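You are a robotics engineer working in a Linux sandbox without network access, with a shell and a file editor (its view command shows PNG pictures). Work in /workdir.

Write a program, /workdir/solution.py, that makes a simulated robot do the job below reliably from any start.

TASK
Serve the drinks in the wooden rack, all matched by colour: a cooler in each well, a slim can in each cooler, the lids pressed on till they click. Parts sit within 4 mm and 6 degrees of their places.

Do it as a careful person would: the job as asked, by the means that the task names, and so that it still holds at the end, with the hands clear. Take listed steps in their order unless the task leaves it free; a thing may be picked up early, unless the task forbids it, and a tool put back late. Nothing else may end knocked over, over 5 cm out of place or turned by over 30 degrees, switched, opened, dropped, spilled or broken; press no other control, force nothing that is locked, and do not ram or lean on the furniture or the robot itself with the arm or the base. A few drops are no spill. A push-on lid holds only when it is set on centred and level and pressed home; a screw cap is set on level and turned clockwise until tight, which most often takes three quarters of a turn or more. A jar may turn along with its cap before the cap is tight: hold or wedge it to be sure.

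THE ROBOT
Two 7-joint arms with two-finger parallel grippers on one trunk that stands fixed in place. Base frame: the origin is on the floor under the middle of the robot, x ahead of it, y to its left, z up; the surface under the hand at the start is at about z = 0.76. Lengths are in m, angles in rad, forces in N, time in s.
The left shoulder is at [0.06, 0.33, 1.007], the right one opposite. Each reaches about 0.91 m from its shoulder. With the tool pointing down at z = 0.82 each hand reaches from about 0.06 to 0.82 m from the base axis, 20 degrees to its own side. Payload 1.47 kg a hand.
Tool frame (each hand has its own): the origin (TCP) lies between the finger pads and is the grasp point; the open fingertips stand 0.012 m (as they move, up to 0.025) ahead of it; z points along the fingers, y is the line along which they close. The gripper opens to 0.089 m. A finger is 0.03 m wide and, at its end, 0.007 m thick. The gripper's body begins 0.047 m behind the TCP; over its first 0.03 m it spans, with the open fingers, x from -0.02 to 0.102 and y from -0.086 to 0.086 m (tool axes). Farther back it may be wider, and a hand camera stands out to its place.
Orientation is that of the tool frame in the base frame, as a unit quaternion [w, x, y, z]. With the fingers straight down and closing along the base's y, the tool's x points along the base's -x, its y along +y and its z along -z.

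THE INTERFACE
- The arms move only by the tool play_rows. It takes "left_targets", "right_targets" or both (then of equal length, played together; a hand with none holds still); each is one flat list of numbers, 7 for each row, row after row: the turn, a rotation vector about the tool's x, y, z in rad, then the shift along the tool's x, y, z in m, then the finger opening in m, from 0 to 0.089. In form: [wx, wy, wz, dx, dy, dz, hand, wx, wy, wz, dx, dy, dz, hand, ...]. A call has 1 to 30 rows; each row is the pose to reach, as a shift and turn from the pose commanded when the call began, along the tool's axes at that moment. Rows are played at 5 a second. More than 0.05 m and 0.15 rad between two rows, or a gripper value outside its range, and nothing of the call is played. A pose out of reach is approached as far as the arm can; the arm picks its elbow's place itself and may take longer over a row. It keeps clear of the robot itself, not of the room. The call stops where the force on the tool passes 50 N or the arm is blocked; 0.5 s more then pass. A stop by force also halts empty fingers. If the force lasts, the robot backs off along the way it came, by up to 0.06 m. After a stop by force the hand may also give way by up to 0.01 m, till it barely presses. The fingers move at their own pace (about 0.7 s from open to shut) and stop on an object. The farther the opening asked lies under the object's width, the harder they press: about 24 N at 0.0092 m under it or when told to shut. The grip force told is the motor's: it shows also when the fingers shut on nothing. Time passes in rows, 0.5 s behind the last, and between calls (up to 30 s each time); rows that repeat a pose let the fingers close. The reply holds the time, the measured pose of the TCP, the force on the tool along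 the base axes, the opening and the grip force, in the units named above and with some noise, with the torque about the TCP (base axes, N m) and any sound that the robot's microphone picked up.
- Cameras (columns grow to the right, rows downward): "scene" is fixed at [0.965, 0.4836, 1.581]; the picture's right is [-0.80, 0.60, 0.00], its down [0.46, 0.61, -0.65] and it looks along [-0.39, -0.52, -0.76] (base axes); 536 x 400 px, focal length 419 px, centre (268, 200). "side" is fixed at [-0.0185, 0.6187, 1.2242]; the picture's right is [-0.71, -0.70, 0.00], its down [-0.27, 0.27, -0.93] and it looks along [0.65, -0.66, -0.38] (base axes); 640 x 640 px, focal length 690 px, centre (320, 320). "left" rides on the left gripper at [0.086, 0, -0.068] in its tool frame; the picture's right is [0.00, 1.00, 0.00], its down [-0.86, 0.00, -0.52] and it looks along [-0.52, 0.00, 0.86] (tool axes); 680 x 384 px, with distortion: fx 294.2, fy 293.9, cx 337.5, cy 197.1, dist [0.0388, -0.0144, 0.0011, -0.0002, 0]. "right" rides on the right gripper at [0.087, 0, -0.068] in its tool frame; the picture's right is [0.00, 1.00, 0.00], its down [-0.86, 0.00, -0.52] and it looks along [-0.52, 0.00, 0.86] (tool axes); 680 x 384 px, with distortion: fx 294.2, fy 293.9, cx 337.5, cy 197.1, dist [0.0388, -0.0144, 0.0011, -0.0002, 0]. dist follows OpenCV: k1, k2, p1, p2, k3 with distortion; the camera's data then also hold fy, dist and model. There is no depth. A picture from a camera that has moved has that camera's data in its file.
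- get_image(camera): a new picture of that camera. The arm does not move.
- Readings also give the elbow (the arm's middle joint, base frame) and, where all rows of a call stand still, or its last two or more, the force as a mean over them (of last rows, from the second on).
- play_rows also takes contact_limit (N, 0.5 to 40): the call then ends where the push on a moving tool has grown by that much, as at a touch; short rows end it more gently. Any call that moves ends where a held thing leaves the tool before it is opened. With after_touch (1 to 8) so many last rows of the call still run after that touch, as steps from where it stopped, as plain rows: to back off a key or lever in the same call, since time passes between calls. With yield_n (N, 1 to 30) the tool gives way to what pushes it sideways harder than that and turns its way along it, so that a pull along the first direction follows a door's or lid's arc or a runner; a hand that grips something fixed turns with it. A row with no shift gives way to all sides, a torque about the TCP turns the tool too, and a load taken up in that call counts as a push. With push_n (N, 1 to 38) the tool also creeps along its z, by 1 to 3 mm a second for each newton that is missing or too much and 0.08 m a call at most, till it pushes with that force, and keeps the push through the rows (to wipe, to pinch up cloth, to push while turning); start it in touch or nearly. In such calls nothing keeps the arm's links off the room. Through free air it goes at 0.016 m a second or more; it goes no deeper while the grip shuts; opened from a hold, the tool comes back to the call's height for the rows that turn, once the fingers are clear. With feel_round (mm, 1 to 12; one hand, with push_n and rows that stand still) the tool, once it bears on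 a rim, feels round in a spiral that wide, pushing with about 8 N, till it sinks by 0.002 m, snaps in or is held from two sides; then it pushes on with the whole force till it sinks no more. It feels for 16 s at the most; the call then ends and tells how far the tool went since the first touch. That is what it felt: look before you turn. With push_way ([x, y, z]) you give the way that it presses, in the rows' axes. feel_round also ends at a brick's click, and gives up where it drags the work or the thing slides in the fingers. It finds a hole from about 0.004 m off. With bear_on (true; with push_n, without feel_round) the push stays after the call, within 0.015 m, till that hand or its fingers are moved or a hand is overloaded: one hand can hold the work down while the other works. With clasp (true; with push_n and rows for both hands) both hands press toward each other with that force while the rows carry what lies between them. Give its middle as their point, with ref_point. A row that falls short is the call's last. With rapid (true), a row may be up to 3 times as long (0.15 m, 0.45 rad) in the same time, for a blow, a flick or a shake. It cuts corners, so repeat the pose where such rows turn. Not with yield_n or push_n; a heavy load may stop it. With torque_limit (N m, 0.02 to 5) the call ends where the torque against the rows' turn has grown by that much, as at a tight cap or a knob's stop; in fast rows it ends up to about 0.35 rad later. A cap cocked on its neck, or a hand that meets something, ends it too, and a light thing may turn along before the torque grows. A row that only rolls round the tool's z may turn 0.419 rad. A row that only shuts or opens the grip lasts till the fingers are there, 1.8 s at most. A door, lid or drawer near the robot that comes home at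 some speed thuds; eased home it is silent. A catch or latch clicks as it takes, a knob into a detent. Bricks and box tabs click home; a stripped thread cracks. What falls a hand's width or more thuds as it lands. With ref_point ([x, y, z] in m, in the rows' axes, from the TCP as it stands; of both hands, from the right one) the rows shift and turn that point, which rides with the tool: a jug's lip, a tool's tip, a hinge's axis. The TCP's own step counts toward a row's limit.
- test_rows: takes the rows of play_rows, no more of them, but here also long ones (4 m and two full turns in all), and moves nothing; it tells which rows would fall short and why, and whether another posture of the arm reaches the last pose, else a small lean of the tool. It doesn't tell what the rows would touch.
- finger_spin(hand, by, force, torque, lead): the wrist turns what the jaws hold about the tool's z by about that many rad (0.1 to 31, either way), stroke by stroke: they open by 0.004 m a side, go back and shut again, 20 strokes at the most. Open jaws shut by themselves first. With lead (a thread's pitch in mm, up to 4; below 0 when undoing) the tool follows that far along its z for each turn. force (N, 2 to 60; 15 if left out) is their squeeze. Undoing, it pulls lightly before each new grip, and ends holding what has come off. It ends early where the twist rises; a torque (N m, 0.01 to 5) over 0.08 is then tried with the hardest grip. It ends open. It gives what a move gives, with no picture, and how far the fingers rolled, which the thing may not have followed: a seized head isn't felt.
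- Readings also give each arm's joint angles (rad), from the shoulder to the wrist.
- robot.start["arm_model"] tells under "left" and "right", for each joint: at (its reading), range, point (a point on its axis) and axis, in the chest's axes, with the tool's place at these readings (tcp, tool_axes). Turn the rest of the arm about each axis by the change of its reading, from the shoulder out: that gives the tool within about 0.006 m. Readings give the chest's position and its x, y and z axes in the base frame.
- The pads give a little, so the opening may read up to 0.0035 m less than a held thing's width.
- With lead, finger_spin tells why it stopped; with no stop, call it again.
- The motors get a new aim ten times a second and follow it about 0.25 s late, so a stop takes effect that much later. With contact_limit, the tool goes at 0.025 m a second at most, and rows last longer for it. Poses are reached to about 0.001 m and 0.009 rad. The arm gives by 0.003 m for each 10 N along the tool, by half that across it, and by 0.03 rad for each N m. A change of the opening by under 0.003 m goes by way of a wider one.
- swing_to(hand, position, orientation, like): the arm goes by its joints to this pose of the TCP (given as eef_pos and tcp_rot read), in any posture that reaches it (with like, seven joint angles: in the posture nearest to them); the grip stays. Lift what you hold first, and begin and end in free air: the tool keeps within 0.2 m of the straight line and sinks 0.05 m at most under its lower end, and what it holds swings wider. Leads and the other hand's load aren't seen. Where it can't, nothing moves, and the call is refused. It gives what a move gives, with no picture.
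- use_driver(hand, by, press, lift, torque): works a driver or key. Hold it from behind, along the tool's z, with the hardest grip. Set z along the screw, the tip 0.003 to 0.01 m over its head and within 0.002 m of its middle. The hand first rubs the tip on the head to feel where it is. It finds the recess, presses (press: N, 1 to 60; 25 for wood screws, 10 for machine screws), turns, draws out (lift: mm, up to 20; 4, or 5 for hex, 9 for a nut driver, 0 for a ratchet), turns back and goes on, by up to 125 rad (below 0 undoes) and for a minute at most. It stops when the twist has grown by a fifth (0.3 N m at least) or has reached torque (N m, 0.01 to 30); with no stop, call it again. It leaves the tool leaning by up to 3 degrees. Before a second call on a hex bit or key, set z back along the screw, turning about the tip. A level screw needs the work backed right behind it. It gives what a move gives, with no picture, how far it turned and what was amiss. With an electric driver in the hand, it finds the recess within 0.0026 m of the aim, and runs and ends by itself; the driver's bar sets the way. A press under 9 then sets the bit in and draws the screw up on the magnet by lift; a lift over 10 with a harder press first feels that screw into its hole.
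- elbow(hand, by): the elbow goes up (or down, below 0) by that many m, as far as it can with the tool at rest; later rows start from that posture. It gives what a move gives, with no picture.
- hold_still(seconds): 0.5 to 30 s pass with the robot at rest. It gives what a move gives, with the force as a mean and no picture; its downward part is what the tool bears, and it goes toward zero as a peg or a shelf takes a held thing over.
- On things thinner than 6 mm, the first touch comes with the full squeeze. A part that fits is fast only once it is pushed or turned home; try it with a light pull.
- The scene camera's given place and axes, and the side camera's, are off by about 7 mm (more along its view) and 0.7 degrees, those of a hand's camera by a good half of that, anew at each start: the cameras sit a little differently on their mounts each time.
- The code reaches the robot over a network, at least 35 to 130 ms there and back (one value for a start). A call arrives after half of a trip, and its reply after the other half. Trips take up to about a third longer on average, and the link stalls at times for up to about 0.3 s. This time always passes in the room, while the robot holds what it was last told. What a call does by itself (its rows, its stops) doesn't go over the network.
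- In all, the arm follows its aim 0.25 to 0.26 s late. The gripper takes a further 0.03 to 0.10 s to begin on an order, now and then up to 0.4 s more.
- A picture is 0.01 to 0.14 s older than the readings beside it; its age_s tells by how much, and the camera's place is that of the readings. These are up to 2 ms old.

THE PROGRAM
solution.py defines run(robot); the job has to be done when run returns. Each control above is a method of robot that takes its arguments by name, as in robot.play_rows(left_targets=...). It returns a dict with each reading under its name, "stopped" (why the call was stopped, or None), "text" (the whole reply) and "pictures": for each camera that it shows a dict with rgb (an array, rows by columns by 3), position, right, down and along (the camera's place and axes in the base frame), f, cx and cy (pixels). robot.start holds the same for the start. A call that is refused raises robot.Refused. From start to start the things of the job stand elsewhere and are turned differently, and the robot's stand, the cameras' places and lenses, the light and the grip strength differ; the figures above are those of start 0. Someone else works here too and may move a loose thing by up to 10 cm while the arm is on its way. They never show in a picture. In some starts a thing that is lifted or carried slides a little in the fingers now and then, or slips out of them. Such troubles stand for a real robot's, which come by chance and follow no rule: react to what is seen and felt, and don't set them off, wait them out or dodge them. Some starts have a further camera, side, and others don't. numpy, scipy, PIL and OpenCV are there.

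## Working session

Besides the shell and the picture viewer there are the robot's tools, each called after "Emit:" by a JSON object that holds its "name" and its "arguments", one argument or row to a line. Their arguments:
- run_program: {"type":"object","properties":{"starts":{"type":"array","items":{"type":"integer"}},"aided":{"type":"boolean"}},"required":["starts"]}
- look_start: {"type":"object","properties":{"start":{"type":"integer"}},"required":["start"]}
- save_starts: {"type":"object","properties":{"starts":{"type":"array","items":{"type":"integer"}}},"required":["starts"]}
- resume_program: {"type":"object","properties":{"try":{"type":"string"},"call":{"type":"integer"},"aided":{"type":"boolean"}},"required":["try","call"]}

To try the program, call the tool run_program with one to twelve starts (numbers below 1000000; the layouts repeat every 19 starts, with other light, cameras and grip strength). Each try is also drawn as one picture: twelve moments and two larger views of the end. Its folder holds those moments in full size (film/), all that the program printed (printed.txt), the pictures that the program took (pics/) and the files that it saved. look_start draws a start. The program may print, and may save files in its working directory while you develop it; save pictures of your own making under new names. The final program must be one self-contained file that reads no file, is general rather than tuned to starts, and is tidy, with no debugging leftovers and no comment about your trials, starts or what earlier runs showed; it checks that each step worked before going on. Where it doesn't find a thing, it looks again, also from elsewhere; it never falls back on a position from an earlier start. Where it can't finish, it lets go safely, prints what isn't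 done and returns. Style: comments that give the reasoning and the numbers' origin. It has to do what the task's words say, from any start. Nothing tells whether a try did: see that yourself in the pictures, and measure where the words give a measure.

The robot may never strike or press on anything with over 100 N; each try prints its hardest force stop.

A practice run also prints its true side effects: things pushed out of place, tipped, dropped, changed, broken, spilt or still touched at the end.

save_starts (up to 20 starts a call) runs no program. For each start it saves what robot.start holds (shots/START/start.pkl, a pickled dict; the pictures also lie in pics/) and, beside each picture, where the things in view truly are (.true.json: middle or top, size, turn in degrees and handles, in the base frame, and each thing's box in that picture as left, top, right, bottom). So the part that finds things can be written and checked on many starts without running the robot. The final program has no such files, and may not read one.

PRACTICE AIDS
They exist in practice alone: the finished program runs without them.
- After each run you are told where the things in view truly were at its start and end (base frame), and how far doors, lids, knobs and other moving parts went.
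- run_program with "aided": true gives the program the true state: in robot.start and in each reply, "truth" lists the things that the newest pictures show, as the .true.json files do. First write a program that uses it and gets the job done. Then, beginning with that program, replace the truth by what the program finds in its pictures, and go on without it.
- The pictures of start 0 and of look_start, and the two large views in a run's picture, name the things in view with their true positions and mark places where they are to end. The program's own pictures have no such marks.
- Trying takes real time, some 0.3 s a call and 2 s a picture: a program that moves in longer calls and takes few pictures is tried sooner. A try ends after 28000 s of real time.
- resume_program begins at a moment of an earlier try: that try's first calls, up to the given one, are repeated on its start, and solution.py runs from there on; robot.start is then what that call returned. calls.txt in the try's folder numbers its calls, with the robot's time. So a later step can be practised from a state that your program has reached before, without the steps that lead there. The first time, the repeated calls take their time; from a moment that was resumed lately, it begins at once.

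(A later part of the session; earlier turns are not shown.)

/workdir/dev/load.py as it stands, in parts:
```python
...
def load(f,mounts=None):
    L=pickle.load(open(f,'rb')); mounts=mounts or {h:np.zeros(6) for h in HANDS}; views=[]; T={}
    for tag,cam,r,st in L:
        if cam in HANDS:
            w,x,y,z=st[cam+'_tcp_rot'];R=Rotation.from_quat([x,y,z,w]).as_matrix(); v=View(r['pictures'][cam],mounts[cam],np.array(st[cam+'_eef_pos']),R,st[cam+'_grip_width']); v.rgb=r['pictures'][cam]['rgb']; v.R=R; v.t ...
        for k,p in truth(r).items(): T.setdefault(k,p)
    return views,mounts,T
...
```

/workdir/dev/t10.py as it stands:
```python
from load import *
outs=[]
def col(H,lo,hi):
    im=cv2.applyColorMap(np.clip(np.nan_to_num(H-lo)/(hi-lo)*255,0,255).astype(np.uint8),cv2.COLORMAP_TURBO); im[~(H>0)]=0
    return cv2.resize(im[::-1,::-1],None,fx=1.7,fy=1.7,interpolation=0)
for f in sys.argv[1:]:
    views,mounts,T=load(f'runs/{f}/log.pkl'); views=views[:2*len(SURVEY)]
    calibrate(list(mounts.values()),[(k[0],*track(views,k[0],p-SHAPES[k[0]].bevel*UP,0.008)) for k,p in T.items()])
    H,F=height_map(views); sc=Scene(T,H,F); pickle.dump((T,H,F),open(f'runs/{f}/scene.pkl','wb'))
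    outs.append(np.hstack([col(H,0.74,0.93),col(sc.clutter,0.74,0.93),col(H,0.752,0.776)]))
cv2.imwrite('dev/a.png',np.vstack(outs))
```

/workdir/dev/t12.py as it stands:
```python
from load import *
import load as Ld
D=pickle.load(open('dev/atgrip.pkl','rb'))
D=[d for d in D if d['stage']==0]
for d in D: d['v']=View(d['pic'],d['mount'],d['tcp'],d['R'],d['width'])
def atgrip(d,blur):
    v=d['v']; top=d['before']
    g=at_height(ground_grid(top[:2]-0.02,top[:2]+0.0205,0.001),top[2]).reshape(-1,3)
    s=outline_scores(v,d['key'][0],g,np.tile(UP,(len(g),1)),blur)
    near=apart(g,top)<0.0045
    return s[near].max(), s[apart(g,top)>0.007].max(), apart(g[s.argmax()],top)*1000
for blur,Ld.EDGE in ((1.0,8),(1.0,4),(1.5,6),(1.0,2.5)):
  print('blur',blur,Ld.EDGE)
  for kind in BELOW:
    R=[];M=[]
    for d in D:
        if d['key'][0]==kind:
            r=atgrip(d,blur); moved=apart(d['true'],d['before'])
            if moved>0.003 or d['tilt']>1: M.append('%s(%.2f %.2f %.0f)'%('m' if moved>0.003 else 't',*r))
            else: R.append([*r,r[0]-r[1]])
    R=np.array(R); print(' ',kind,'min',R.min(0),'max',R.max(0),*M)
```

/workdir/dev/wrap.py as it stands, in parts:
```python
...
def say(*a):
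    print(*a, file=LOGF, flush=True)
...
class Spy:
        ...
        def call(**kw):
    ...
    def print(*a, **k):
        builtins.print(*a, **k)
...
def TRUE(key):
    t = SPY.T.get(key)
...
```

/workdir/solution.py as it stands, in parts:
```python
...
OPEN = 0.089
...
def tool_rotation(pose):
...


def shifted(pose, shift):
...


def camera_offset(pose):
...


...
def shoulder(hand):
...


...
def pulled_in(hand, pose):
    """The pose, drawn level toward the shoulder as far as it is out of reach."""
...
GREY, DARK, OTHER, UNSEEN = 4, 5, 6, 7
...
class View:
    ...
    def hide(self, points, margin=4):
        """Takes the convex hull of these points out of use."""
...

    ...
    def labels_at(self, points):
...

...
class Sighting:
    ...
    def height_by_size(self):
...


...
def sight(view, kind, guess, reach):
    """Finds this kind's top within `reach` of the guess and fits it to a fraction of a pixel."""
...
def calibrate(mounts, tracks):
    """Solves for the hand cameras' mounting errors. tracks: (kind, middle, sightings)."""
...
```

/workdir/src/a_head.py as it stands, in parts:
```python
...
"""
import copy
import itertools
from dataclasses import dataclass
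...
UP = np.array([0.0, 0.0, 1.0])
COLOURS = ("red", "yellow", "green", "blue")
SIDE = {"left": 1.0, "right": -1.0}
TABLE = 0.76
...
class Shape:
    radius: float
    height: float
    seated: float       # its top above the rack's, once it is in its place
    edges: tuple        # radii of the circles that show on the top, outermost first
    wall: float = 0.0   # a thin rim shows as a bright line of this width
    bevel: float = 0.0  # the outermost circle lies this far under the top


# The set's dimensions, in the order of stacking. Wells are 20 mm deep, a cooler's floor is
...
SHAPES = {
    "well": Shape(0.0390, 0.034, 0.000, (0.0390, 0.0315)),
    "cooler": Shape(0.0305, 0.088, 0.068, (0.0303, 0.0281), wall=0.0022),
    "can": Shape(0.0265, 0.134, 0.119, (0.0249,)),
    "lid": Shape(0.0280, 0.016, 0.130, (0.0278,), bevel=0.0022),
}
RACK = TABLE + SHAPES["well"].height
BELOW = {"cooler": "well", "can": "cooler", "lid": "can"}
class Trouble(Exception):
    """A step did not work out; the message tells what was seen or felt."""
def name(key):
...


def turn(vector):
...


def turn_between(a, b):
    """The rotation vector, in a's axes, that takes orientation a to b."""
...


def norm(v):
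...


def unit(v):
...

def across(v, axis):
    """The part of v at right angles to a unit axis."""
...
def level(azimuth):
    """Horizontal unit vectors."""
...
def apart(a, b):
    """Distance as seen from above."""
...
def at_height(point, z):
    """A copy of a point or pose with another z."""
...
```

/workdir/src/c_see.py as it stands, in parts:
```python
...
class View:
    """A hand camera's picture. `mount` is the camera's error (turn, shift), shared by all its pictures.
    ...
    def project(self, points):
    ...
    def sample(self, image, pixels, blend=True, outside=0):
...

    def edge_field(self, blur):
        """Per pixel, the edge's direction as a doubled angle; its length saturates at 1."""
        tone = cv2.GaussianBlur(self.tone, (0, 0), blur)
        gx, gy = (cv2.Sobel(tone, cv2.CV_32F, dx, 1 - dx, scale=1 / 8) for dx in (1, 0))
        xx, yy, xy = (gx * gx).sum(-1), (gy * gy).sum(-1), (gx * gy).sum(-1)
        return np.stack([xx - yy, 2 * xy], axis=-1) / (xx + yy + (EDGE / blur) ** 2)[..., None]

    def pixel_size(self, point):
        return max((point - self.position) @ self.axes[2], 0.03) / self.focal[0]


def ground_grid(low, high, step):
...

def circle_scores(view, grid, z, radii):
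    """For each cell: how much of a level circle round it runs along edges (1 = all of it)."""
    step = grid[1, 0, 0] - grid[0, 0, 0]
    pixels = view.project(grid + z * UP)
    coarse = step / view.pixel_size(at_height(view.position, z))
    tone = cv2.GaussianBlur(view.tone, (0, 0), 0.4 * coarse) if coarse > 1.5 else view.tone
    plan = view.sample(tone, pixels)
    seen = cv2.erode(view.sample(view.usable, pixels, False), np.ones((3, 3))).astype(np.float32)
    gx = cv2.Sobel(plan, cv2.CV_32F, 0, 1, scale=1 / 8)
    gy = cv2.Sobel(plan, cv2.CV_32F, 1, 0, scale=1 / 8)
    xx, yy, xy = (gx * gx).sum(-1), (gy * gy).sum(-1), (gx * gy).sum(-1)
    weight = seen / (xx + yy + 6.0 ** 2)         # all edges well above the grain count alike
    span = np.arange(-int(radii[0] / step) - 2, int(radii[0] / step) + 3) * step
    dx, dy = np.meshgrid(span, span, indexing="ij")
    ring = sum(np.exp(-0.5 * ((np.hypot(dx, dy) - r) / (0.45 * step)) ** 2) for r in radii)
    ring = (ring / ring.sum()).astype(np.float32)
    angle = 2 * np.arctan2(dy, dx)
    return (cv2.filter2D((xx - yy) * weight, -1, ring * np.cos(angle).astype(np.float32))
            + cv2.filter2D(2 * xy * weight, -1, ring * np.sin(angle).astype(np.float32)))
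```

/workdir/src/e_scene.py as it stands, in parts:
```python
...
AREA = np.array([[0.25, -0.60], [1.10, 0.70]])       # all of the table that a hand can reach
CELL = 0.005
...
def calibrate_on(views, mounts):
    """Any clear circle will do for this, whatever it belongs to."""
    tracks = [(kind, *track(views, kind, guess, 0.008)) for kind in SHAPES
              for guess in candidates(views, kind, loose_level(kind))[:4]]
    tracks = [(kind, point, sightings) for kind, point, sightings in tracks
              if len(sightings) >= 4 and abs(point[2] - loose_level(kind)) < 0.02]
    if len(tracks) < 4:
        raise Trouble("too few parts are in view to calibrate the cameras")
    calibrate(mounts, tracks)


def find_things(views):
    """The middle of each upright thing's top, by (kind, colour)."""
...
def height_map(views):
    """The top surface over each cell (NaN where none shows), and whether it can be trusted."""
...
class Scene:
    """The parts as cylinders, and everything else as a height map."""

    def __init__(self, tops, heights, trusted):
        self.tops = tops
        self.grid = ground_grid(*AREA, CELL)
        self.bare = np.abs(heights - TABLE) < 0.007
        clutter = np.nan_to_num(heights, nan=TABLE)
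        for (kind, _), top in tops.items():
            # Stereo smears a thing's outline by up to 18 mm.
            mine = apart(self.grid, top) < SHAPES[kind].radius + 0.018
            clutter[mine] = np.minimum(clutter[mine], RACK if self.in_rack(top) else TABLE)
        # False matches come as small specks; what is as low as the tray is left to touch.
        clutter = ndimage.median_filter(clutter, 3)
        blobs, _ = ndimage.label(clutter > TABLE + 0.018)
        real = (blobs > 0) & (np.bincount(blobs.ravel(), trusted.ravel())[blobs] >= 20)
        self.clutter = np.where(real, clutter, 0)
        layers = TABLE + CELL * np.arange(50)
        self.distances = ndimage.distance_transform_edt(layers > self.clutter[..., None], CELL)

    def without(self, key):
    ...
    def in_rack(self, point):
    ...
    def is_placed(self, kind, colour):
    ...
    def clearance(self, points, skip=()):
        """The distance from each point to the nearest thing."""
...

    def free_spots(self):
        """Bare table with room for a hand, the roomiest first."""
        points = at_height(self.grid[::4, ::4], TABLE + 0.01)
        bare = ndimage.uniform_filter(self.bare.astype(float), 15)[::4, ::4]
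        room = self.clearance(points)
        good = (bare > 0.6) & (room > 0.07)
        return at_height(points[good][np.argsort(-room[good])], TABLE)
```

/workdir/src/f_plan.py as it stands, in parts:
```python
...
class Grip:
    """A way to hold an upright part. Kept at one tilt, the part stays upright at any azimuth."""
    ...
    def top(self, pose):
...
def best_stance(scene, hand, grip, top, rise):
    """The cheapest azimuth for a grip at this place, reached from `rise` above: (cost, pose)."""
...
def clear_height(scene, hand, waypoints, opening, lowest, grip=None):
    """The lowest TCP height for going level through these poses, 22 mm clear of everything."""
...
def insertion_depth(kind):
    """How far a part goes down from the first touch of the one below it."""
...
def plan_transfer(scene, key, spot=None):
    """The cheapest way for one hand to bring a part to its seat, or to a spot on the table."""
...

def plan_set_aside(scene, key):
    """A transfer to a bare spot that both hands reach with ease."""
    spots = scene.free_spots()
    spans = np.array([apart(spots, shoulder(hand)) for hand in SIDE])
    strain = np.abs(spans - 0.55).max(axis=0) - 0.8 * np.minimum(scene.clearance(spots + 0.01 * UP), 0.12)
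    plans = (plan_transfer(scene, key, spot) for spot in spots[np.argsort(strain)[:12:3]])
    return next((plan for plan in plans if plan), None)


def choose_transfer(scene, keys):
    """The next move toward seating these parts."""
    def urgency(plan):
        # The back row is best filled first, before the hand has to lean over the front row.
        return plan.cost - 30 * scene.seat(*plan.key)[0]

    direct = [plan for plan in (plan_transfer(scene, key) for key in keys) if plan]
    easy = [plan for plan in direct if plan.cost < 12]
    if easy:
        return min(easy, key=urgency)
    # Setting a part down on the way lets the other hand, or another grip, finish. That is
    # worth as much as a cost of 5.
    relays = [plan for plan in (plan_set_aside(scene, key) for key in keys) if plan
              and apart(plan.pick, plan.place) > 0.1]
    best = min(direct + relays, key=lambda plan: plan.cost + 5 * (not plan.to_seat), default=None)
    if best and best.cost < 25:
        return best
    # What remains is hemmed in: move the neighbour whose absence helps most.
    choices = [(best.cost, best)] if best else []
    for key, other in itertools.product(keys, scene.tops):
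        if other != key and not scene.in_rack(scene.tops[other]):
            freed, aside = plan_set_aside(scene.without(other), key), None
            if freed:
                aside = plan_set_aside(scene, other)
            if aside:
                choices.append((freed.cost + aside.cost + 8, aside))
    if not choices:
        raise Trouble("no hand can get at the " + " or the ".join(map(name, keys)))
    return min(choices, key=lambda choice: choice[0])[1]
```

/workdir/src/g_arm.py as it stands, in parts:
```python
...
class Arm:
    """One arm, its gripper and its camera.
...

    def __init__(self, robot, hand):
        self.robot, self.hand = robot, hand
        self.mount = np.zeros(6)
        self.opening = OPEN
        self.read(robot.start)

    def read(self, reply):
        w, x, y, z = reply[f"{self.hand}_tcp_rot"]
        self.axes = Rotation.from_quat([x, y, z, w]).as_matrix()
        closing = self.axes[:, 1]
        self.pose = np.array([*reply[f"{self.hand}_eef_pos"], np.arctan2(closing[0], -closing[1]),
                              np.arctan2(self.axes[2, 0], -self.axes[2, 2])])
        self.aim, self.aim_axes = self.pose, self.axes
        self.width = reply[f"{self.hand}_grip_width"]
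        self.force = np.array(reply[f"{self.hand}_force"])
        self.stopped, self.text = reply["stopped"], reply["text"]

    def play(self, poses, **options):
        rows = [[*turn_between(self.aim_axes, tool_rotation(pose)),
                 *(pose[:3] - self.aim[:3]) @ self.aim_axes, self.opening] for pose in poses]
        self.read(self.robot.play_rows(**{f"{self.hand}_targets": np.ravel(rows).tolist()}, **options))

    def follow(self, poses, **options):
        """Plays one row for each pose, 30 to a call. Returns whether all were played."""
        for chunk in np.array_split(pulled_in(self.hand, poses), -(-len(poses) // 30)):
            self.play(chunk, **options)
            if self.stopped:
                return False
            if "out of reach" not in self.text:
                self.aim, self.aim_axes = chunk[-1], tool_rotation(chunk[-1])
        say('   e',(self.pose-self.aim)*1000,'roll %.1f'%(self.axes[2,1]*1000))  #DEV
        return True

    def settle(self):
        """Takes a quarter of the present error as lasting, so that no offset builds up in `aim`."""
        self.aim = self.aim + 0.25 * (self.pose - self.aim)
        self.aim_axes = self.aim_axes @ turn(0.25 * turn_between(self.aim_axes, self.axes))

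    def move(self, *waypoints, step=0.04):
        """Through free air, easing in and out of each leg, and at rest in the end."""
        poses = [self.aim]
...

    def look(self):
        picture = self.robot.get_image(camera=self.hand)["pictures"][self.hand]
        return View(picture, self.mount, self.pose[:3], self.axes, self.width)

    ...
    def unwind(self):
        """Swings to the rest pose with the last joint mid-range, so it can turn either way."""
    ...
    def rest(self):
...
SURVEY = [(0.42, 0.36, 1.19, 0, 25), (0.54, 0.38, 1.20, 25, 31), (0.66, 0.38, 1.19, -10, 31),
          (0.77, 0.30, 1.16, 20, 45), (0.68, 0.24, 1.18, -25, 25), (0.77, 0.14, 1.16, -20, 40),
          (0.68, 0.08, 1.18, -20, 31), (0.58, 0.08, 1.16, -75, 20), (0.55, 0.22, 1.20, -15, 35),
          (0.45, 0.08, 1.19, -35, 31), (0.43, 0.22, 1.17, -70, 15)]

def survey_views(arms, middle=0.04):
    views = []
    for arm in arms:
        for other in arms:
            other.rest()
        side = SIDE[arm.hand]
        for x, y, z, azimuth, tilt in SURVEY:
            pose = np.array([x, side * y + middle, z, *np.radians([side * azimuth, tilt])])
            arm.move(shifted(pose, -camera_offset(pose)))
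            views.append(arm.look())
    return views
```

```bash
cd /workdir; cat > src/d_outline.py <<'EOF'


def outline_scores(view, kind, tops, axes):
    """For each pose of a part, the share of its rim, sides and foot that runs along edges."""
    shape = SHAPES[kind]
    tops, axes = tops[:, None], axes[:, None]
    toward = across(view.position - tops, axes)
    front, side = unit(toward), np.cross(axes, unit(toward))
    facing = np.arccos(np.minimum(shape.radius / norm(toward), 1))      # half the wall that shows

    def on_wall(radius, angle, drop):
        ring = np.cos(angle)[..., None] * front + np.sin(angle)[..., None] * side
        return view.project(tops + radius * ring - np.reshape(drop, (-1, 1)) * axes)

    down = np.linspace(0.2, 0.85, int(shape.height / 0.012) + 2) * shape.height
    rim = on_wall(shape.edges[0], np.linspace(0, 2 * np.pi, 48), shape.bevel)
    lines = [rim, on_wall(shape.radius, facing * np.linspace(-1, 1, 20), shape.height - shape.taper),
             on_wall(shape.radius, facing, down), on_wall(shape.radius, -facing, down)]
    pixels = np.hstack(lines)
    u, v = np.moveaxis(unit(np.hstack([np.gradient(line, axis=1) for line in lines])), -1, 0)
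    seen = view.sample(view.usable, pixels, False).astype(float)
    seen[:, rim.shape[1]:] *= facing > 0.5
    straight, slanted = np.moveaxis(view.sample(edge_field(view.tone, 1.0, 4.0), pixels), -1, 0)
    return (seen * ((v * v - u * u) * straight - 2 * u * v * slanted)).sum(axis=1) / (seen.sum(axis=1) + 5)


def stands_at(view, kind, top):
    """Whether a part stands within 3 mm of this place. Near the lens its outline tells best."""
    tops = at_height(ground_grid(top[:2] - 0.003, top[:2] + 0.0035, 0.001), top[2]).reshape(-1, 3)
    return outline_scores(view, kind, tops, np.tile(UP, (len(tops), 1))).max() > 0.45
EOF
python3 - <<'EOF'
s=open('/workdir/src/a_head.py').read()
s=s.replace('''    bevel: float = 0.0  # the outermost circle lies this far under the top
''','''    bevel: float = 0.0  # the outermost circle lies this far under the top
    taper: float = 0.0  # the wall begins this far above the foot
''').replace("(0.0249,)),","(0.0249,), taper=0.005),").replace("import copy\n","import collections\nimport copy\n")
open('/workdir/src/a_head.py','w').write(s)

s=open('/workdir/src/c_see.py').read()
a=s.index("    def edge_field"); b=s.index("    def pixel_size")
s=s[:a]+s[b:]
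s=s.replace("\nEDGE=8","")
a=s.index("def circle_scores")
s=s[:a]+'''def edge_field(image, blur, grain):
    """Per pixel, an edge's normal as (cos, sin) of twice its angle, so that its sign drops out.

    All edges well above the grain have length 1 and so count alike.
    """
    image = cv2.GaussianBlur(image, (0, 0), blur) if blur else image
    gx, gy = (cv2.Sobel(image, cv2.CV_32F, dx, 1 - dx, scale=1 / 8) for dx in (1, 0))
    xx, yy, xy = (gx * gx).sum(-1), (gy * gy).sum(-1), (gx * gy).sum(-1)
    return np.stack([xx - yy, 2 * xy], axis=-1) / (xx + yy + grain ** 2)[..., None]


def circle_scores(view, grid, z, radii):
    """For each cell: how much of a level circle round it runs along edges (1 = all of it)."""
    step = grid[1, 0, 0] - grid[0, 0, 0]
    pixels = view.project(grid + z * UP)
    coarse = step / view.pixel_size(at_height(view.position, z))
    tone = cv2.GaussianBlur(view.tone, (0, 0), 0.4 * coarse) if coarse > 1.5 else view.tone
    seen = cv2.erode(view.sample(view.usable, pixels, False), np.ones((3, 3)))
    field = edge_field(view.sample(tone, pixels), 0, 6.0) * seen[..., None]
    span = np.arange(-int(radii[0] / step) - 2, int(radii[0] / step) + 3) * step
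    across_, down = np.meshgrid(span, span)
    ring = sum(np.exp(-0.5 * ((np.hypot(across_, down) - r) / (0.45 * step)) ** 2) for r in radii)
    angle = 2 * np.arctan2(down, across_)
    return sum(cv2.filter2D(field[..., k], -1, ring / ring.sum() * wave(angle))
               for k, wave in enumerate((np.cos, np.sin)))
'''.replace("across_, down","u, v").replace("np.arctan2(down, across_)","np.arctan2(v, u)")
open('/workdir/src/c_see.py','w').write(s)

s=open('/workdir/src/e_scene.py').read()
s=s.replace('''        self.bare = np.abs(heights - TABLE) < 0.007
''','''        # Smoothed over 35 mm, stereo tells the table from the tray's floor 5 mm above it.
        bare = np.abs(ndimage.median_filter(np.nan_to_num(heights), 7) - TABLE) < 0.0045
        self.bare_radius = ndimage.distance_transform_edt(bare, CELL)
''')
a=s.index("    def free_spots")
s=s[:a]+'''    def free_spots(self):
        """Places on the bare, level table with room for a hand."""
        spots = at_height(self.grid[::3, ::3][self.bare_radius[::3, ::3] > 0.04], TABLE)
        return spots[self.clearance(spots + 0.01 * UP) > 0.06]
'''
open('/workdir/src/e_scene.py','w').write(s)
EOF
cat > dev/t14.py <<'EOF'
from load import *
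outs=[]
for f in sys.argv[1:]:
    T,H,F=pickle.load(open(f'runs/{f}/scene.pkl','rb')); sc=Scene(T,H,F)
    im=cv2.applyColorMap(np.clip(np.nan_to_num(H-0.752)/0.024*255,0,255).astype(np.uint8),cv2.COLORMAP_TURBO); im[~(H>0)]=0
    im[sc.bare_radius==0]//=2
    sp=sc.free_spots()
    for p in sp: i,j=np.rint((p[:2]-AREA[0])/CELL).astype(int); im[i,j]=255
    outs.append(cv2.resize(im[::-1,::-1],None,fx=2.4,fy=2.4,interpolation=0))
    pl=plan_set_aside(sc,('cooler','red')); print(f,len(sp),pl and pl.grip.top(pl.place))
while len(outs)%2: outs.append(outs[0]*0)
cv2.imwrite('dev/a.png',np.vstack([np.hstack(outs[i:i+2]) for i in range(0,len(outs),2)]))
EOF
python3 dev/t10.py 010_start41 010_start43 010_start46 >/dev/null; python3 dev/t14.py 010_start4{1,2,3,4,5,6}
```

```text
010_start41 1008 [0.4  0.   0.85]
010_start42 760 [0.49 0.   0.85]
010_start43 855 [0.4  0.   0.85]
010_start44 1068 [0.43 0.   0.85]
010_start45 646 [0.46 0.   0.85]
010_start46 1041 [0.42 0.   0.85]
```

View /workdir/dev/a.png

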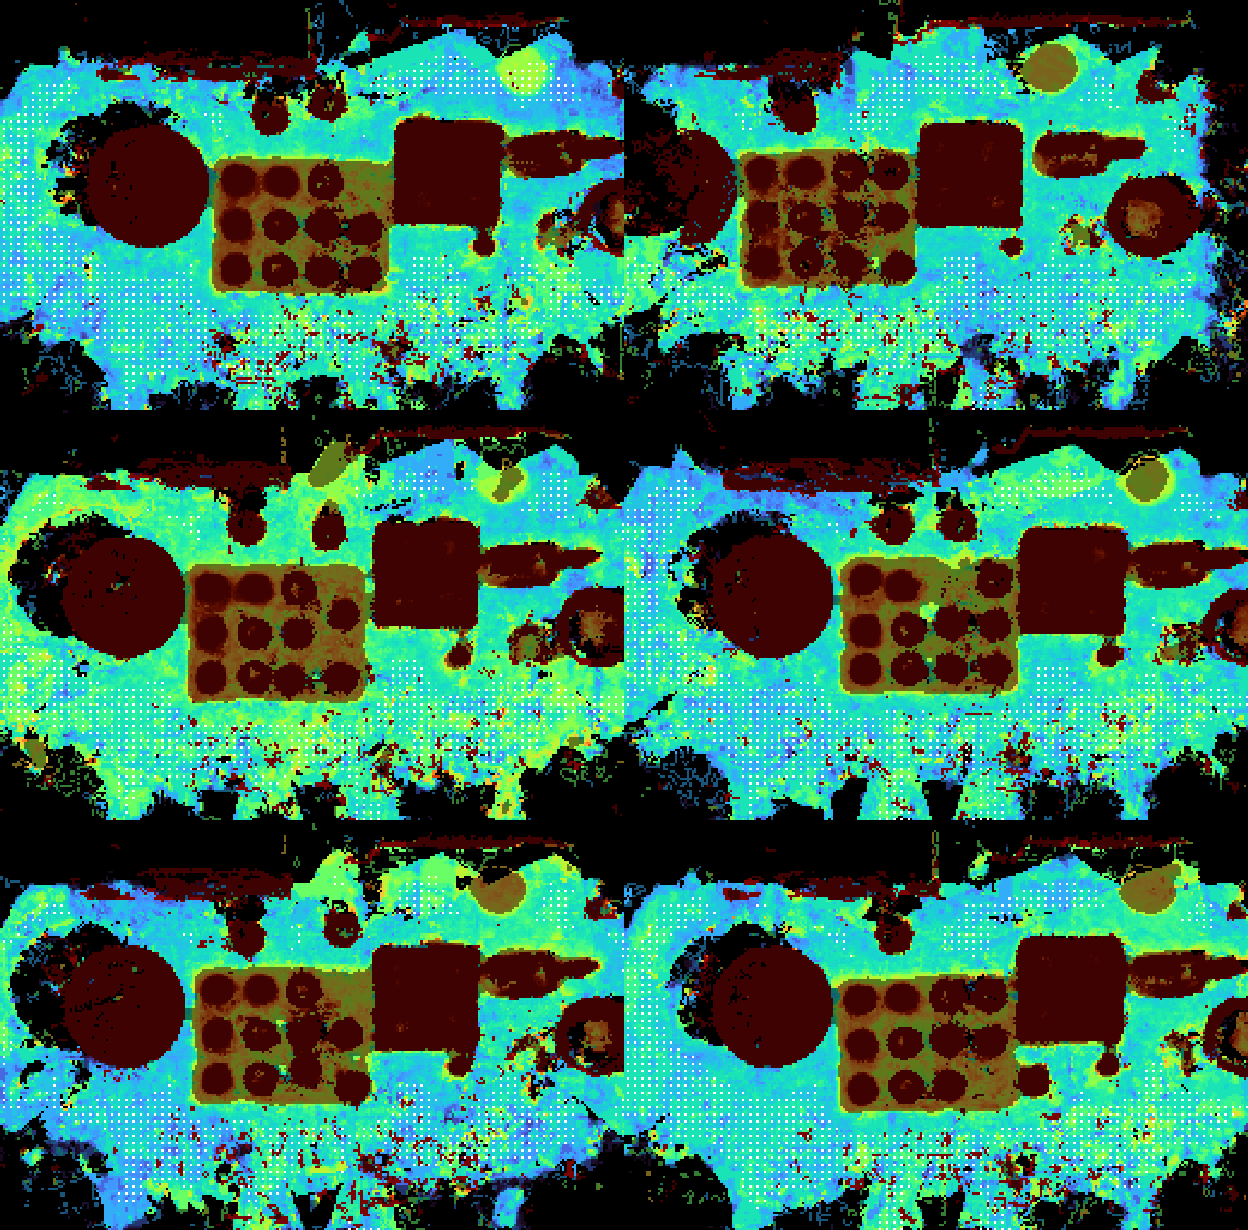

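```bash
cd /workdir; python3 - <<'EOF'
s=open('src/e_scene.py').read()
s=s.replace("np.nan_to_num(heights), 7)","np.nan_to_num(heights), 9)").replace("Smoothed over 35 mm","Smoothed over 45 mm")
a=s.index("    def free_spots")
s=s[:a]+'''    def free_spots(self, count):
        """Places on the bare table, 5 cm apart; those first that both hands reach with ease."""
        spots = at_height(self.grid[::2, ::2][self.bare_radius[::2, ::2] > 0.04], TABLE)
        room = self.clearance(spots + 0.01 * UP)
        strain = np.max([np.abs(apart(spots, shoulder(hand)) - 0.55) for hand in SIDE], axis=0)
        chosen = []
        for spot in spots[room > 0.06][np.argsort((strain - 0.8 * np.minimum(room, 0.12))[room > 0.06])]:
            if len(chosen) < count and all(apart(spot, other) > 0.05 for other in chosen):
                chosen.append(spot)
        return chosen
'''
open('src/e_scene.py','w').write(s)

s=open('src/f_plan.py').read()
a=s.index("def plan_set_aside"); b=s.index("def choose_transfer")
s=s[:a]+'''def plan_set_aside(scene, key):
    plans = (plan_transfer(scene, key, spot) for spot in scene.free_spots(4))
    return next((plan for plan in plans if plan), None)


'''+s[b:]
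s=s.replace('''    direct = [plan for plan in (plan_transfer(scene, key) for key in keys) if plan]
''','''    direct = [plan for plan in (plan_transfer(scene, key) for key in keys) if plan]
''')
open('src/f_plan.py','w').write(s)

s=open('src/g_arm.py').read()
a=s.index("    def __init__"); b=s.index("    def look(self)")
s=s[:a]+'''    def __init__(self, robot, hand):
        self.robot, self.hand = robot, hand
        self.mount = np.zeros(6)
        self.opening = OPEN
        self.clicks = 0
        self.read(robot.start)

    def read(self, reply, aim=None):
        """Takes in a reply. Unless the call ran through to a known aim, the measured pose is it."""
        w, x, y, z = reply[f"{self.hand}_tcp_rot"]
        self.axes = Rotation.from_quat([x, y, z, w]).as_matrix()
        closing = self.axes[:, 1]
        self.pose = np.array([*reply[f"{self.hand}_eef_pos"], np.arctan2(closing[0], -closing[1]),
                              np.arctan2(self.axes[2, 0], -self.axes[2, 2])])
        self.width = reply[f"{self.hand}_grip_width"]
        self.force = np.array(reply[f"{self.hand}_force"])
        self.stopped, text = reply.get("stopped"), reply.get("text", "")
        self.clicks += any(line.startswith("heard") and ("snap" in line or "click" in line)
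                           for line in text.splitlines())
        if aim is None or self.stopped or "out of reach" in text:
            aim, self.checks = (self.pose, self.axes), 0
        self.aim, self.aim_axes = aim

    def play(self, poses, **options):
        rows = [[*turn_between(self.aim_axes, tool_rotation(pose)),
                 *(pose[:3] - self.aim[:3]) @ self.aim_axes, self.opening] for pose in poses]
        return self.robot.play_rows(**{f"{self.hand}_targets": np.ravel(rows).tolist()}, **options)

    def follow(self, poses, **options):
        """Plays one row for each pose, 30 to a call. Returns whether all were played."""
        for chunk in np.array_split(pulled_in(self.hand, poses), -(-len(poses) // 30)):
            self.read(self.play(chunk, **options), (chunk[-1], tool_rotation(chunk[-1])))
            if self.stopped and "left the tool" in self.stopped:
                raise Trouble(f"the {self.hand} hand lost what it held")
            if self.stopped:
                return False
        say('   e',(self.pose-self.aim)*1000,'roll %.1f'%(self.axes[2,1]*1000))  #DEV
        return True

    def settle(self):
        """Moves `aim` toward the measured pose: a running mean over the last four rests."""
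        self.checks = min(self.checks + 1, 4)
        self.aim = self.aim + (self.pose - self.aim) / self.checks
        self.aim_axes = self.aim_axes @ turn(turn_between(self.aim_axes, self.axes) / self.checks)

    def move(self, *waypoints, step=0.04):
        """Through free air, easing in and out of each leg, and at rest in the end."""
        poses = [self.aim]
        for goal in waypoints:
            start = poses[-1]
            # An eased leg peaks at 1.5 times its mean speed; a row may turn 0.15 rad.
            count = int(1.5 * max(norm(goal[:3] - start[:3]) / step, norm(goal[3:] - start[3:]) / 0.13)) + 1
            poses += [start + (goal - start) * k * k * (3 - 2 * k) for k in np.arange(1, count + 1) / count]
        if not self.follow(poses[1:] + poses[-1:] * 2):
            raise Trouble(f"the {self.hand} hand was {self.stopped}")
        if norm(self.pose[:3] - pulled_in(self.hand, poses[-1])[:3]) > 0.012:
            raise Trouble(f"the {self.hand} hand fell short of its goal")
        self.settle()

    def creep(self, goal, limit, step=0.005):
        """A slow, straight move that ends at a touch of `limit`. Returns whether it got there."""
        count = int(max(norm(goal[:3] - self.aim[:3]) / step, norm(goal[3:] - self.aim[3:]) / 0.03)) + 1
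        return self.follow(np.linspace(self.aim, goal, count + 1)[1:], contact_limit=limit)

    def set_opening(self, opening):
        self.opening = min(opening, OPEN)
        reply = self.robot.play_rows(**{f"{self.hand}_targets": [0.0] * 6 + [self.opening]})
        self.read(reply, (self.aim, self.aim_axes))

    def is_holding(self):
        """Whether something keeps the fingers from closing as far as they were told."""
        self.pause(1.0)
        return self.width > self.opening + 0.004

    def pause(self, seconds):
        self.read(self.robot.hold_still(seconds=seconds), (self.aim, self.aim_axes))

    def push(self, force, **options):
        """Presses straight down from where the tool stands."""
        self.read(self.play([self.aim] * 3, push_n=force, push_way=(-UP @ self.aim_axes).tolist(), **options))

'''+s[b:]
a=s.index("def survey_views")
s=s[:a]+'''# Each further survey is shifted, so that what was hidden or in glare may show.
SURVEY_SHIFTS = [(0, 0.04, 0), (-0.03, 0.0, 0.02), (0.01, 0.08, -0.02), (-0.06, 0.05, 0.04)]


def survey_views(arms, number):
    views = []
    for arm in arms:
        arm.opening = OPEN
        for other in arms:
            other.rest()
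        side = SIDE[arm.hand]
        for x, y, z, azimuth, tilt in SURVEY:
            pose = np.array([x, side * y, z, *np.radians([side * azimuth, tilt])])
            arm.move(shifted(pose, SURVEY_SHIFTS[number % len(SURVEY_SHIFTS)] - camera_offset(pose)))
            views.append(arm.look())
    return views
'''
open('src/g_arm.py','w').write(s)
EOF
cat > src/z_job.py <<'EOF'


# ---------------------------------------------------------------- the job

TRAVEL = RACK + SHAPES["lid"].seated + 0.05      # an empty hand passes over every part at this height
SQUEEZE = 0.012                                  # asked this far under a part's width, the grip is full
MOST_SETBACKS = 6                                # for one colour
MOST_MOVES = 60                                  # twelve would do if nothing were in the way


class Astray(Trouble):
    def __init__(self, key):
        super().__init__(f"the {name(key)} does not show where it should be")
        self.key = key


def locate(view, kind, top):
    """One picture's measure of a top that should be within 5 mm of `top`, or None."""
    found = sight(view, kind, top - SHAPES[kind].bevel * UP, 0.005)
    return found if found and found.support > 0.4 and abs(found.scale - 1) < 0.06 else None


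def in_plain_view(view, scene, key):
    """Whether nearly all of a thing's top lies in the picture, with nothing before it."""
    top = scene.tops[key]
    rim = top + (SHAPES[key[0]].radius + 0.003) * level(np.linspace(0, 2 * np.pi, 16, endpoint=False))
    rays = rim[:, None] + np.linspace(0.05, 0.8, 30)[:, None] * (view.position - rim)[:, None]
    free = scene.without(key).clearance(rays).min(axis=1) > 0.002
    steep = unit(view.position - top)[2] > 0.7
    return steep and np.mean(free & (view.labels_at(rim[None])[0] != UNSEEN)) > 0.9


def sighting_pose(grip, pose, seat, radius):
    """The pose, set back so far that a seat of this radius shows beyond the held part."""
    held, camera = SHAPES[grip.kind], camera_offset(pose)
    lead = camera @ level(pose[3])
    edge, over = grip.ahead + held.radius - lead, camera[2] - grip.depth
    drop = pose[2] + camera[2] - seat[2]
    nearest = drop * max(edge / over, edge / (over + held.height)) + radius
    # The picture's upper border lies 2 degrees beyond the line of the fingers.
    beyond = max(nearest, min(0, drop * np.tan(grip.tilt + 0.035) - radius))
    return shifted(pose, (grip.ahead - lead - beyond) * level(pose[3]))


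class Job:
    def __init__(self, robot):
        self.robot = robot
        self.arms = {hand: Arm(robot, hand) for hand in SIDE}
        self.scene = None
        self.surveys = 0
        self.calibrated = False
        self.clicked = set()        # colours whose lid is fast
        self.vouched = set()        # things that one picture missed, but a survey found unmoved
        self.setbacks = collections.Counter()

    # ---- looking

    def survey(self):
        views = survey_views(list(self.arms.values()), self.surveys)
        self.surveys += 1
        self.calibrated = self.calibrated or calibrate_on(views, [arm.mount for arm in self.arms.values()])
        self.scene = Scene(find_things(views), *height_map(views))
        say('found',len(self.scene.tops),[(k,(p-TRUE(k))*1000) for k,p in self.scene.tops.items() if norm(p-TRUE(k))>0.002])  #DEV

    def confirm(self, key, seen):
        if not seen and key not in self.vouched:
            raise Astray(key)

    def measure(self, view, key):
        """Corrects a thing's place by a picture from above it."""
        found = locate(view, key[0], self.scene.tops[key])
        say('measure',key,found and ('moved',(found.centre-self.scene.tops[key])[:2]*1000,'err',(found.centre-TRUE(key))[:2]*1000,'size %.1f sup %.2f'%((found.height_by_size()-found.centre[2])*1000,found.support)))  #DEV
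        self.confirm(key, found)
        if found:
            self.scene.tops[key] = at_height(found.centre, self.scene.tops[key][2])

    def go_over(self, arm, pose):
        """Brings the empty hand over everything to this pose's place, and stays high."""
        z = clear_height(self.scene, arm.hand, [arm.aim, pose], OPEN, max(TRAVEL, pose[2]))
        arm.move(at_height(arm.aim, max(z, arm.aim[2])), at_height(pose, z))

    def look_down(self, arm, top, azimuth, tilt, height=0.07):
        """A picture from straight above a top, where an error in its height does not shift it."""
        look = np.array([*top[:2], max(TRAVEL, top[2] + height), azimuth, max(tilt, 0.3)])
        self.go_over(arm, shifted(look, -across(camera_offset(look), UP)))
        return arm.look()

    def take_turn(self, hand):
        """The other arm stands back while this one works."""
        for arm in self.arms.values():
            if arm.hand != hand:
                arm.rest()
        return self.arms[hand]

    # ---- handling

    def pick(self, arm, plan):
        """Closes the fingers on the part. Returns the grip as it really came about."""
        key, kind, scene = plan.key, plan.key[0], self.scene
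        say('pick',key,plan.hand,'tilt %.0f'%np.degrees(plan.grip.tilt),'cost %.1f'%plan.cost,plan.to_seat)  #DEV
        view = self.look_down(arm, scene.tops[key], *plan.pick[3:])
        for other, top in scene.tops.items():
            if other != key and not scene.in_rack(top) and in_plain_view(view, scene, other):
                self.confirm(other, locate(view, other[0], top))
        self.measure(view, key)
        top = scene.tops[key]
        pose = plan.grip.pose(top, plan.pick[3])
        arm.opening = plan.grip.opening
        self.go_over(arm, pose)
        # Loose things may be moved at any time: look once more before the fingers go round the
        # part, and again before they close.
        for goal in (at_height(pose, top[2] + 0.04), pose):
            if not arm.creep(goal, 5, step=0.008):
                raise Trouble(f"the hand touched something on its way to the {name(key)}")
            self.confirm(key, stands_at(arm.look(), kind, top))
        arm.set_opening(plan.grip.width - SQUEEZE)
        # The pads give by up to 3.5 mm.
        if not -0.004 < arm.width - plan.grip.width < 0.003:
            arm.set_opening(plan.grip.opening)
            raise Trouble(f"the fingers did not close on the {name(key)}")
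        self.vouched.discard(key)
        del scene.tops[key]
        offset = top - arm.pose[:3]
        return Grip(kind, arm.pose[4], offset @ level(arm.pose[3]), offset[2], 0)

    def seat(self, arm, key, grip, place):
        """Brings the held part over the one below it, aims by a last picture, and puts it home."""
        (kind, colour), scene = key, self.scene
        below, shape = (BELOW[kind], colour), SHAPES[kind]
        z = max(place[2] + insertion_depth(kind) + 0.025, arm.pose[2] + 0.03)
        for _ in range(2):
            look = sighting_pose(grip, at_height(place, z), scene.tops[below], SHAPES[below[0]].radius + 0.008)
            z = clear_height(scene, arm.hand, [arm.pose, look, place], grip.width, z, grip)
        arm.move(at_height(arm.aim, z), at_height(look, z), step=0.03)
        view = arm.look()
        rim = grip.top(arm.pose) + shape.radius * level(np.linspace(0, 6, 20))
        view.hide(np.vstack([rim, rim - shape.height * UP]))
        self.measure(view, below)
        place = grip.pose(scene.seat(*key), place[3])
        arm.move(at_height(place, z), step=0.03)
        if not (self.press_lid(arm, place) if kind == "lid" else self.insert(arm, kind, place)):
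            arm.creep(at_height(arm.aim, z), 8)
            raise Trouble(f"the {name(key)} did not go home")
        if kind == "lid":
            self.clicked.add(colour)
        self.let_go(arm, key, grip, scene.seat(*key))

    def insert(self, arm, kind, place):
        """Lowers a cooler or a can till it stands on its floor. Returns whether it does."""
        mouth = insertion_depth(kind)
        if arm.creep(shifted(place, (mouth + 0.004) * UP), 4, step=0.008):
            arm.creep(shifted(place, -0.005 * UP), 10, step=0.004)
        # A part that has slid down in the fingers stands on the floor early, but one that is
        # caught stops in the top quarter of its hole.
        for spiral in (4, 8, None):
            say('inserted',(arm.pose-place)*1000)  #DEV
            if arm.pose[2] - place[2] < 0.55 * mouth:
                return True
            if spiral:
                arm.push(12, feel_round=spiral)
        return False

    def press_lid(self, arm, place):
        """Presses the held lid on, harder and feeling round if need be. Returns whether it is fast."""
        before = arm.clicks
        if arm.creep(shifted(place, 0.016 * UP), 4, step=0.008):
            arm.creep(shifted(place, -0.012 * UP), 10, step=0.002)
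        for options in ({}, {"feel_round": 4}):
            say('inserted',(arm.pose-place)*1000)  #DEV
            if arm.clicks == before:
                arm.push(20, **options)
        if arm.clicks > before:
            return True
        # With no click heard, a light pull tells: a lid that is fast lifts its can (2.6 N).
        pressed = arm.aim
        arm.move(shifted(pressed, 0.012 * UP), step=0.005)
        arm.pause(1.5)
        if arm.force[2] > -1.3:
            return False
        arm.creep(pressed, 5, step=0.003)
        return True

    def set_down(self, arm, key, grip, place):
        """Stands the held part on the table."""
        z = clear_height(self.scene, arm.hand, [arm.pose, place], grip.width, arm.pose[2] + 0.03, grip)
        arm.move(at_height(arm.aim, z), at_height(place, z), step=0.03)
        if arm.creep(shifted(place, 0.015 * UP), 3, step=0.008):
            arm.creep(shifted(place, -0.006 * UP), 3, step=0.003)
        if arm.pose[2] - place[2] > 0.014:
            raise Trouble(f"something lies where the {name(key)} was to stand")
        self.let_go(arm, key, grip, grip.top(place))

    def let_go(self, arm, key, grip, top):
        """Opens, rises clear, and sees that the part has stayed."""
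        arm.set_opening(grip.opening)
        arm.creep(at_height(arm.aim, max(top[2] + 0.032, arm.aim[2] + 0.01)), 8)
        self.scene.tops[key] = top
        self.measure(self.look_down(arm, top, *arm.aim[3:]), key)

    def transfer(self, plan):
        arm, grip = self.take_turn(plan.hand), plan.grip
        try:
            grip = self.pick(arm, plan)
            place = grip.pose(plan.grip.top(plan.place), plan.place[3])
            (self.seat if plan.to_seat else self.set_down)(arm, plan.key, grip, place)
        except (Trouble, self.robot.Refused):
            self.withdraw(arm, plan.key, grip)
            raise

    def withdraw(self, arm, key, grip):
        """After a trouble: stands what the hand still holds on the table, and rises straight up."""
        for spot in self.scene.free_spots(6):
            cost, place = best_stance(self.scene, arm.hand, grip, spot + SHAPES[key[0]].height * UP, 0.04)
            if np.isfinite(cost) and arm.is_holding():
                with contextlib.suppress(Trouble):
                    self.set_down(arm, key, grip, place)
        if arm.is_holding():
            with contextlib.suppress(Trouble):
                arm.creep(at_height(arm.aim, TABLE), 3)
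        arm.set_opening(max(grip.opening, arm.opening))
        arm.creep(at_height(arm.aim, max(arm.aim[2], TRAVEL)), 8, step=0.008)

    # ---- the whole

    def is_done(self, key):
        return bool(self.scene) and self.scene.is_placed(*key) and (key[0] != "lid" or key[1] in self.clicked)

    def pending(self):
        """The parts of the first step that is still open, but for colours that were given up."""
        steps = ([(kind, colour) for colour in COLOURS if self.setbacks[colour] < MOST_SETBACKS
                  and not self.is_done((kind, colour))] for kind in BELOW)
        return next((keys for keys in steps if keys), [])

    def inspect(self):
        """A last look at each finished drink: later work might have disturbed it."""
        for key in (("lid", colour) for colour in COLOURS):
            if self.is_done(key):
                top = self.scene.tops[key]
                arm = self.take_turn("left" if self.scene.tops["well", COLOURS[0]][1] > 0.04 else "right")
                outward = top - shoulder(arm.hand)
                self.measure(self.look_down(arm, top, np.arctan2(outward[1], outward[0]), 0.5), key)

    def serve(self):
        for arm in self.arms.values():
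            arm.unwind()
        self.survey()
        for _ in range(MOST_MOVES):
            keys = self.pending()
            try:
                if keys:
                    plan = choose_transfer(self.scene, keys)
                    keys = [plan.key]
                    self.transfer(plan)
                else:
                    self.inspect()
                    if not self.pending():
                        return
            except (Trouble, self.robot.Refused) as trouble:
                print(f"Looking again: {trouble}.")
                self.setbacks.update(colour for _, colour in keys)
                if sum(self.setbacks.values())>8: raise Trouble('dev limit')  #DEV
                before = self.scene.tops
                self.survey()
                if isinstance(trouble, Astray) and trouble.key in self.scene.tops:
                    if norm(self.scene.tops[trouble.key] - before[trouble.key]) < 0.004:
                        self.vouched.add(trouble.key)


def run(robot):
    job = Job(robot)
    try:
        job.serve()
        for arm in job.arms.values():
            arm.rest()
    except (Trouble, robot.Refused) as trouble:
        print(f"Had to stop: {trouble}.")
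    undone = [name(key) for key in itertools.product(BELOW, COLOURS) if not job.is_done(key)]
    print("Not in place: " + ", ".join(undone) + "." if undone else "All four drinks are served.")
EOF
python3 - <<'EOF'
s=open('/workdir/src/a_head.py').read()
s=s.replace("import copy\n","import contextlib\nimport copy\n")
open('/workdir/src/a_head.py','w').write(s)
s=open('/workdir/src/e_scene.py').read()
s=s.replace('''    """Any clear circle will do for this, whatever it belongs to."""''','''    """Any clear circle will do for this, whatever it belongs to. Returns whether there were enough."""''')
s=s.replace('''    if len(tracks) < 4:
        raise Trouble("too few parts are in view to calibrate the cameras")
    calibrate(mounts, tracks)
''','''    if len(tracks) >= 4:
        calibrate(mounts, tracks)
    return len(tracks) >= 4
''')
open('/workdir/src/e_scene.py','w').write(s)
s=open('/workdir/src/f_plan.py').read()
s=s.replace('''    direct = [plan for plan in (plan_transfer(scene, key) for key in keys) if plan]
''','''    missing = [key for kind, colour in keys for key in ((kind, colour), (BELOW[kind], colour))
               if key not in scene.tops]
    keys = [key for key in keys if all(other[1] != key[1] for other in missing)]
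    if not keys:
        raise Trouble("no picture shows the " + " or the ".join(map(name, missing)))
    direct = [plan for plan in (plan_transfer(scene, key) for key in keys) if plan]
''')
open('/workdir/src/f_plan.py','w').write(s)
EOF
cat > dev/build.sh <<'EOF'
#!/bin/bash
# build.sh [final | main-file]
cd /workdir
if [ "$1" = final ]; then cat src/[a-z]_*.py | grep -v '#DEV' > solution.py
elif [ -n "$1" ]; then cat src/[a-z]_*.py $1 dev/wrap.py > solution.py
else cat src/[a-z]_*.py dev/wrap.py > solution.py; fi
python3 -m py_compile solution.py && wc -l solution.py
EOF
dev/build.sh; grep -h "heard" runs/010*/log.txt | grep -o "\['heard[^]]*\]" | sort | uniq -c; sed -n 1,200p dev/t6.py; python3 dev/t12.py 2>&1 | tail -3
```

```text
1331 solution.py
     22 ['heard: snap']
from t5 import *
for f in sorted(glob.glob('runs/008*/log.pkl')):
    views,mounts,T=load(f); t=time.time()
    calibrate_on(views,list(mounts.values())); tops=find_things(views); H=height_map(views); sc=Scene(dict(tops),H)
    pickle.dump((tops,H),open(f.replace('log.pkl','scene.pkl'),'wb'))
    E=np.array([tops[k]-T[k] for k in tops])*1000
    print(f,len(tops),E.mean(0),np.abs(E-E.mean(0)).max(0),round(time.time()-t))
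    print('  ',' '.join(simulate(sc)))
  File "/workdir/dev/t12.py", line 9, in atgrip
    s=outline_scores(v,d['key'][0],g,np.tile(UP,(len(g),1)),blur)
TypeError: outline_scores() takes 4 positional arguments but 5 were given
```

```bash
cd /workdir; cat > dev/t6.py <<'EOF'
from load import *
for f in sys.argv[1:]:
    views,mounts,T=load(f'runs/{f}/log.pkl'); views=views[:22]; t=time.time()
    calibrate_on(views,list(mounts.values())); tops=find_things(views); H=height_map(views); sc=Scene(dict(tops),*H)
    E=np.array([tops[k]-T[k] for k in tops])*1000
    p=choose_transfer(sc,[('cooler',c) for c in COLOURS])
    print(f,len(tops),E.mean(0),np.abs(E-E.mean(0)).max(0),round(time.time()-t),p.key,np.array(sc.free_spots(4))[:,:2].tolist())
D=[d for d in pickle.load(open('dev/atgrip.pkl','rb')) if d['stage']==0]
print([(d['run'],d['i']) for d in D if not stands_at(View(d['pic'],d['mount'],d['tcp'],d['R'],d['width']),d['key'][0],d['before'])])
EOF
python3 dev/t6.py 010_start42 010_start45
cat > dev/an.py <<'EOF'
import re,sys,glob,numpy as np
np.set_printoptions(precision=1,suppress=True,linewidth=220)
def vec(s): return np.array([float(x) for x in s.split()])
for f in sorted(glob.glob(f'runs/{sys.argv[1]}*/log.txt')):
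    L=open(f).read().split('\n'); print('==',f[5:-8],L[-2]); cur=None; out=[]
    for l in L:
        m=re.match(r"pick \('(\w+)', '(\w+)'\) (left|right) tilt (\S+) cost (\S+) (\w+)",l)
        if m: cur=f'{m[2]} {m[1]}'; first=None; out.append(f' | {m[2][0]}{m[1][:2]} {m[3][0]}{m[4]}'+('' if m[6]=='True' else ' aside')); continue
        if l.startswith('>>'): out.append(' !'+l[3:].replace('Looking again: ','').replace(' does not show where it should be',' astray')[:70])
        if l.startswith('found') and l.strip()!='found 16 []': out.append(' '+l[:120])
        if cur is None: continue
        m=re.search(r"g(\S+)/(\d+) .*\["+cur+r" rel \[([^]]*)\] tilt (\d+)",l)
        if m and int(m[2])>10:
            r=np.r_[vec(m[3]),int(m[4])]
            if first is None: first=r
            elif np.abs(r-first).max()>2.5: out.append(f' slid@{l.split()[0]}'+str(np.rint(r-first).astype(int).tolist()).replace(' ','')); first=r
        if 'feel_round' in l: out.append(' FEEL')
        elif 'push_n' in l: out.append(' PUSH')
        for s in re.findall(r"heard: ([\w ,]+)",l): out.append(' '+s.upper())
        m=re.match(r"inserted \[([^]]*)\]",l)
        if m and abs(vec(m[1])[2])>2.5 and out[-1]!=f' i{vec(m[1])[2]:.0f}': out.append(f' i{vec(m[1])[2]:.0f}')
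    print(''.join(out))
EOF
```

```text
010_start42 16 [ 0.56 -0.03 -0.02] [0.44 0.54 0.14] 38 ('cooler', 'green') [[0.5000000000000002, -0.009999999999999454], [0.4500000000000002, 5.551115123125783e-16], [0.4700000000000002, -0.04999999999999949], [0.5000000000000002, 0.04000000000000059]]
010_start45 16 [ 0.39 -0.13 -0.35] [0.48 0.56 0.65] 32 ('cooler', 'green') [[0.41000000000000014, 5.551115123125783e-16], [0.4600000000000002, 5.551115123125783e-16], [0.4700000000000002, 0.0500000000000006], [0.42000000000000015, 0.0500000000000006]]
[('009_start23', 23), ('010_start41', 23), ('010_start41', 100), ('010_start42', 67), ('010_start43', 71), ('010_start43', 95), ('010_start43', 99), ('010_start44', 23)]
```

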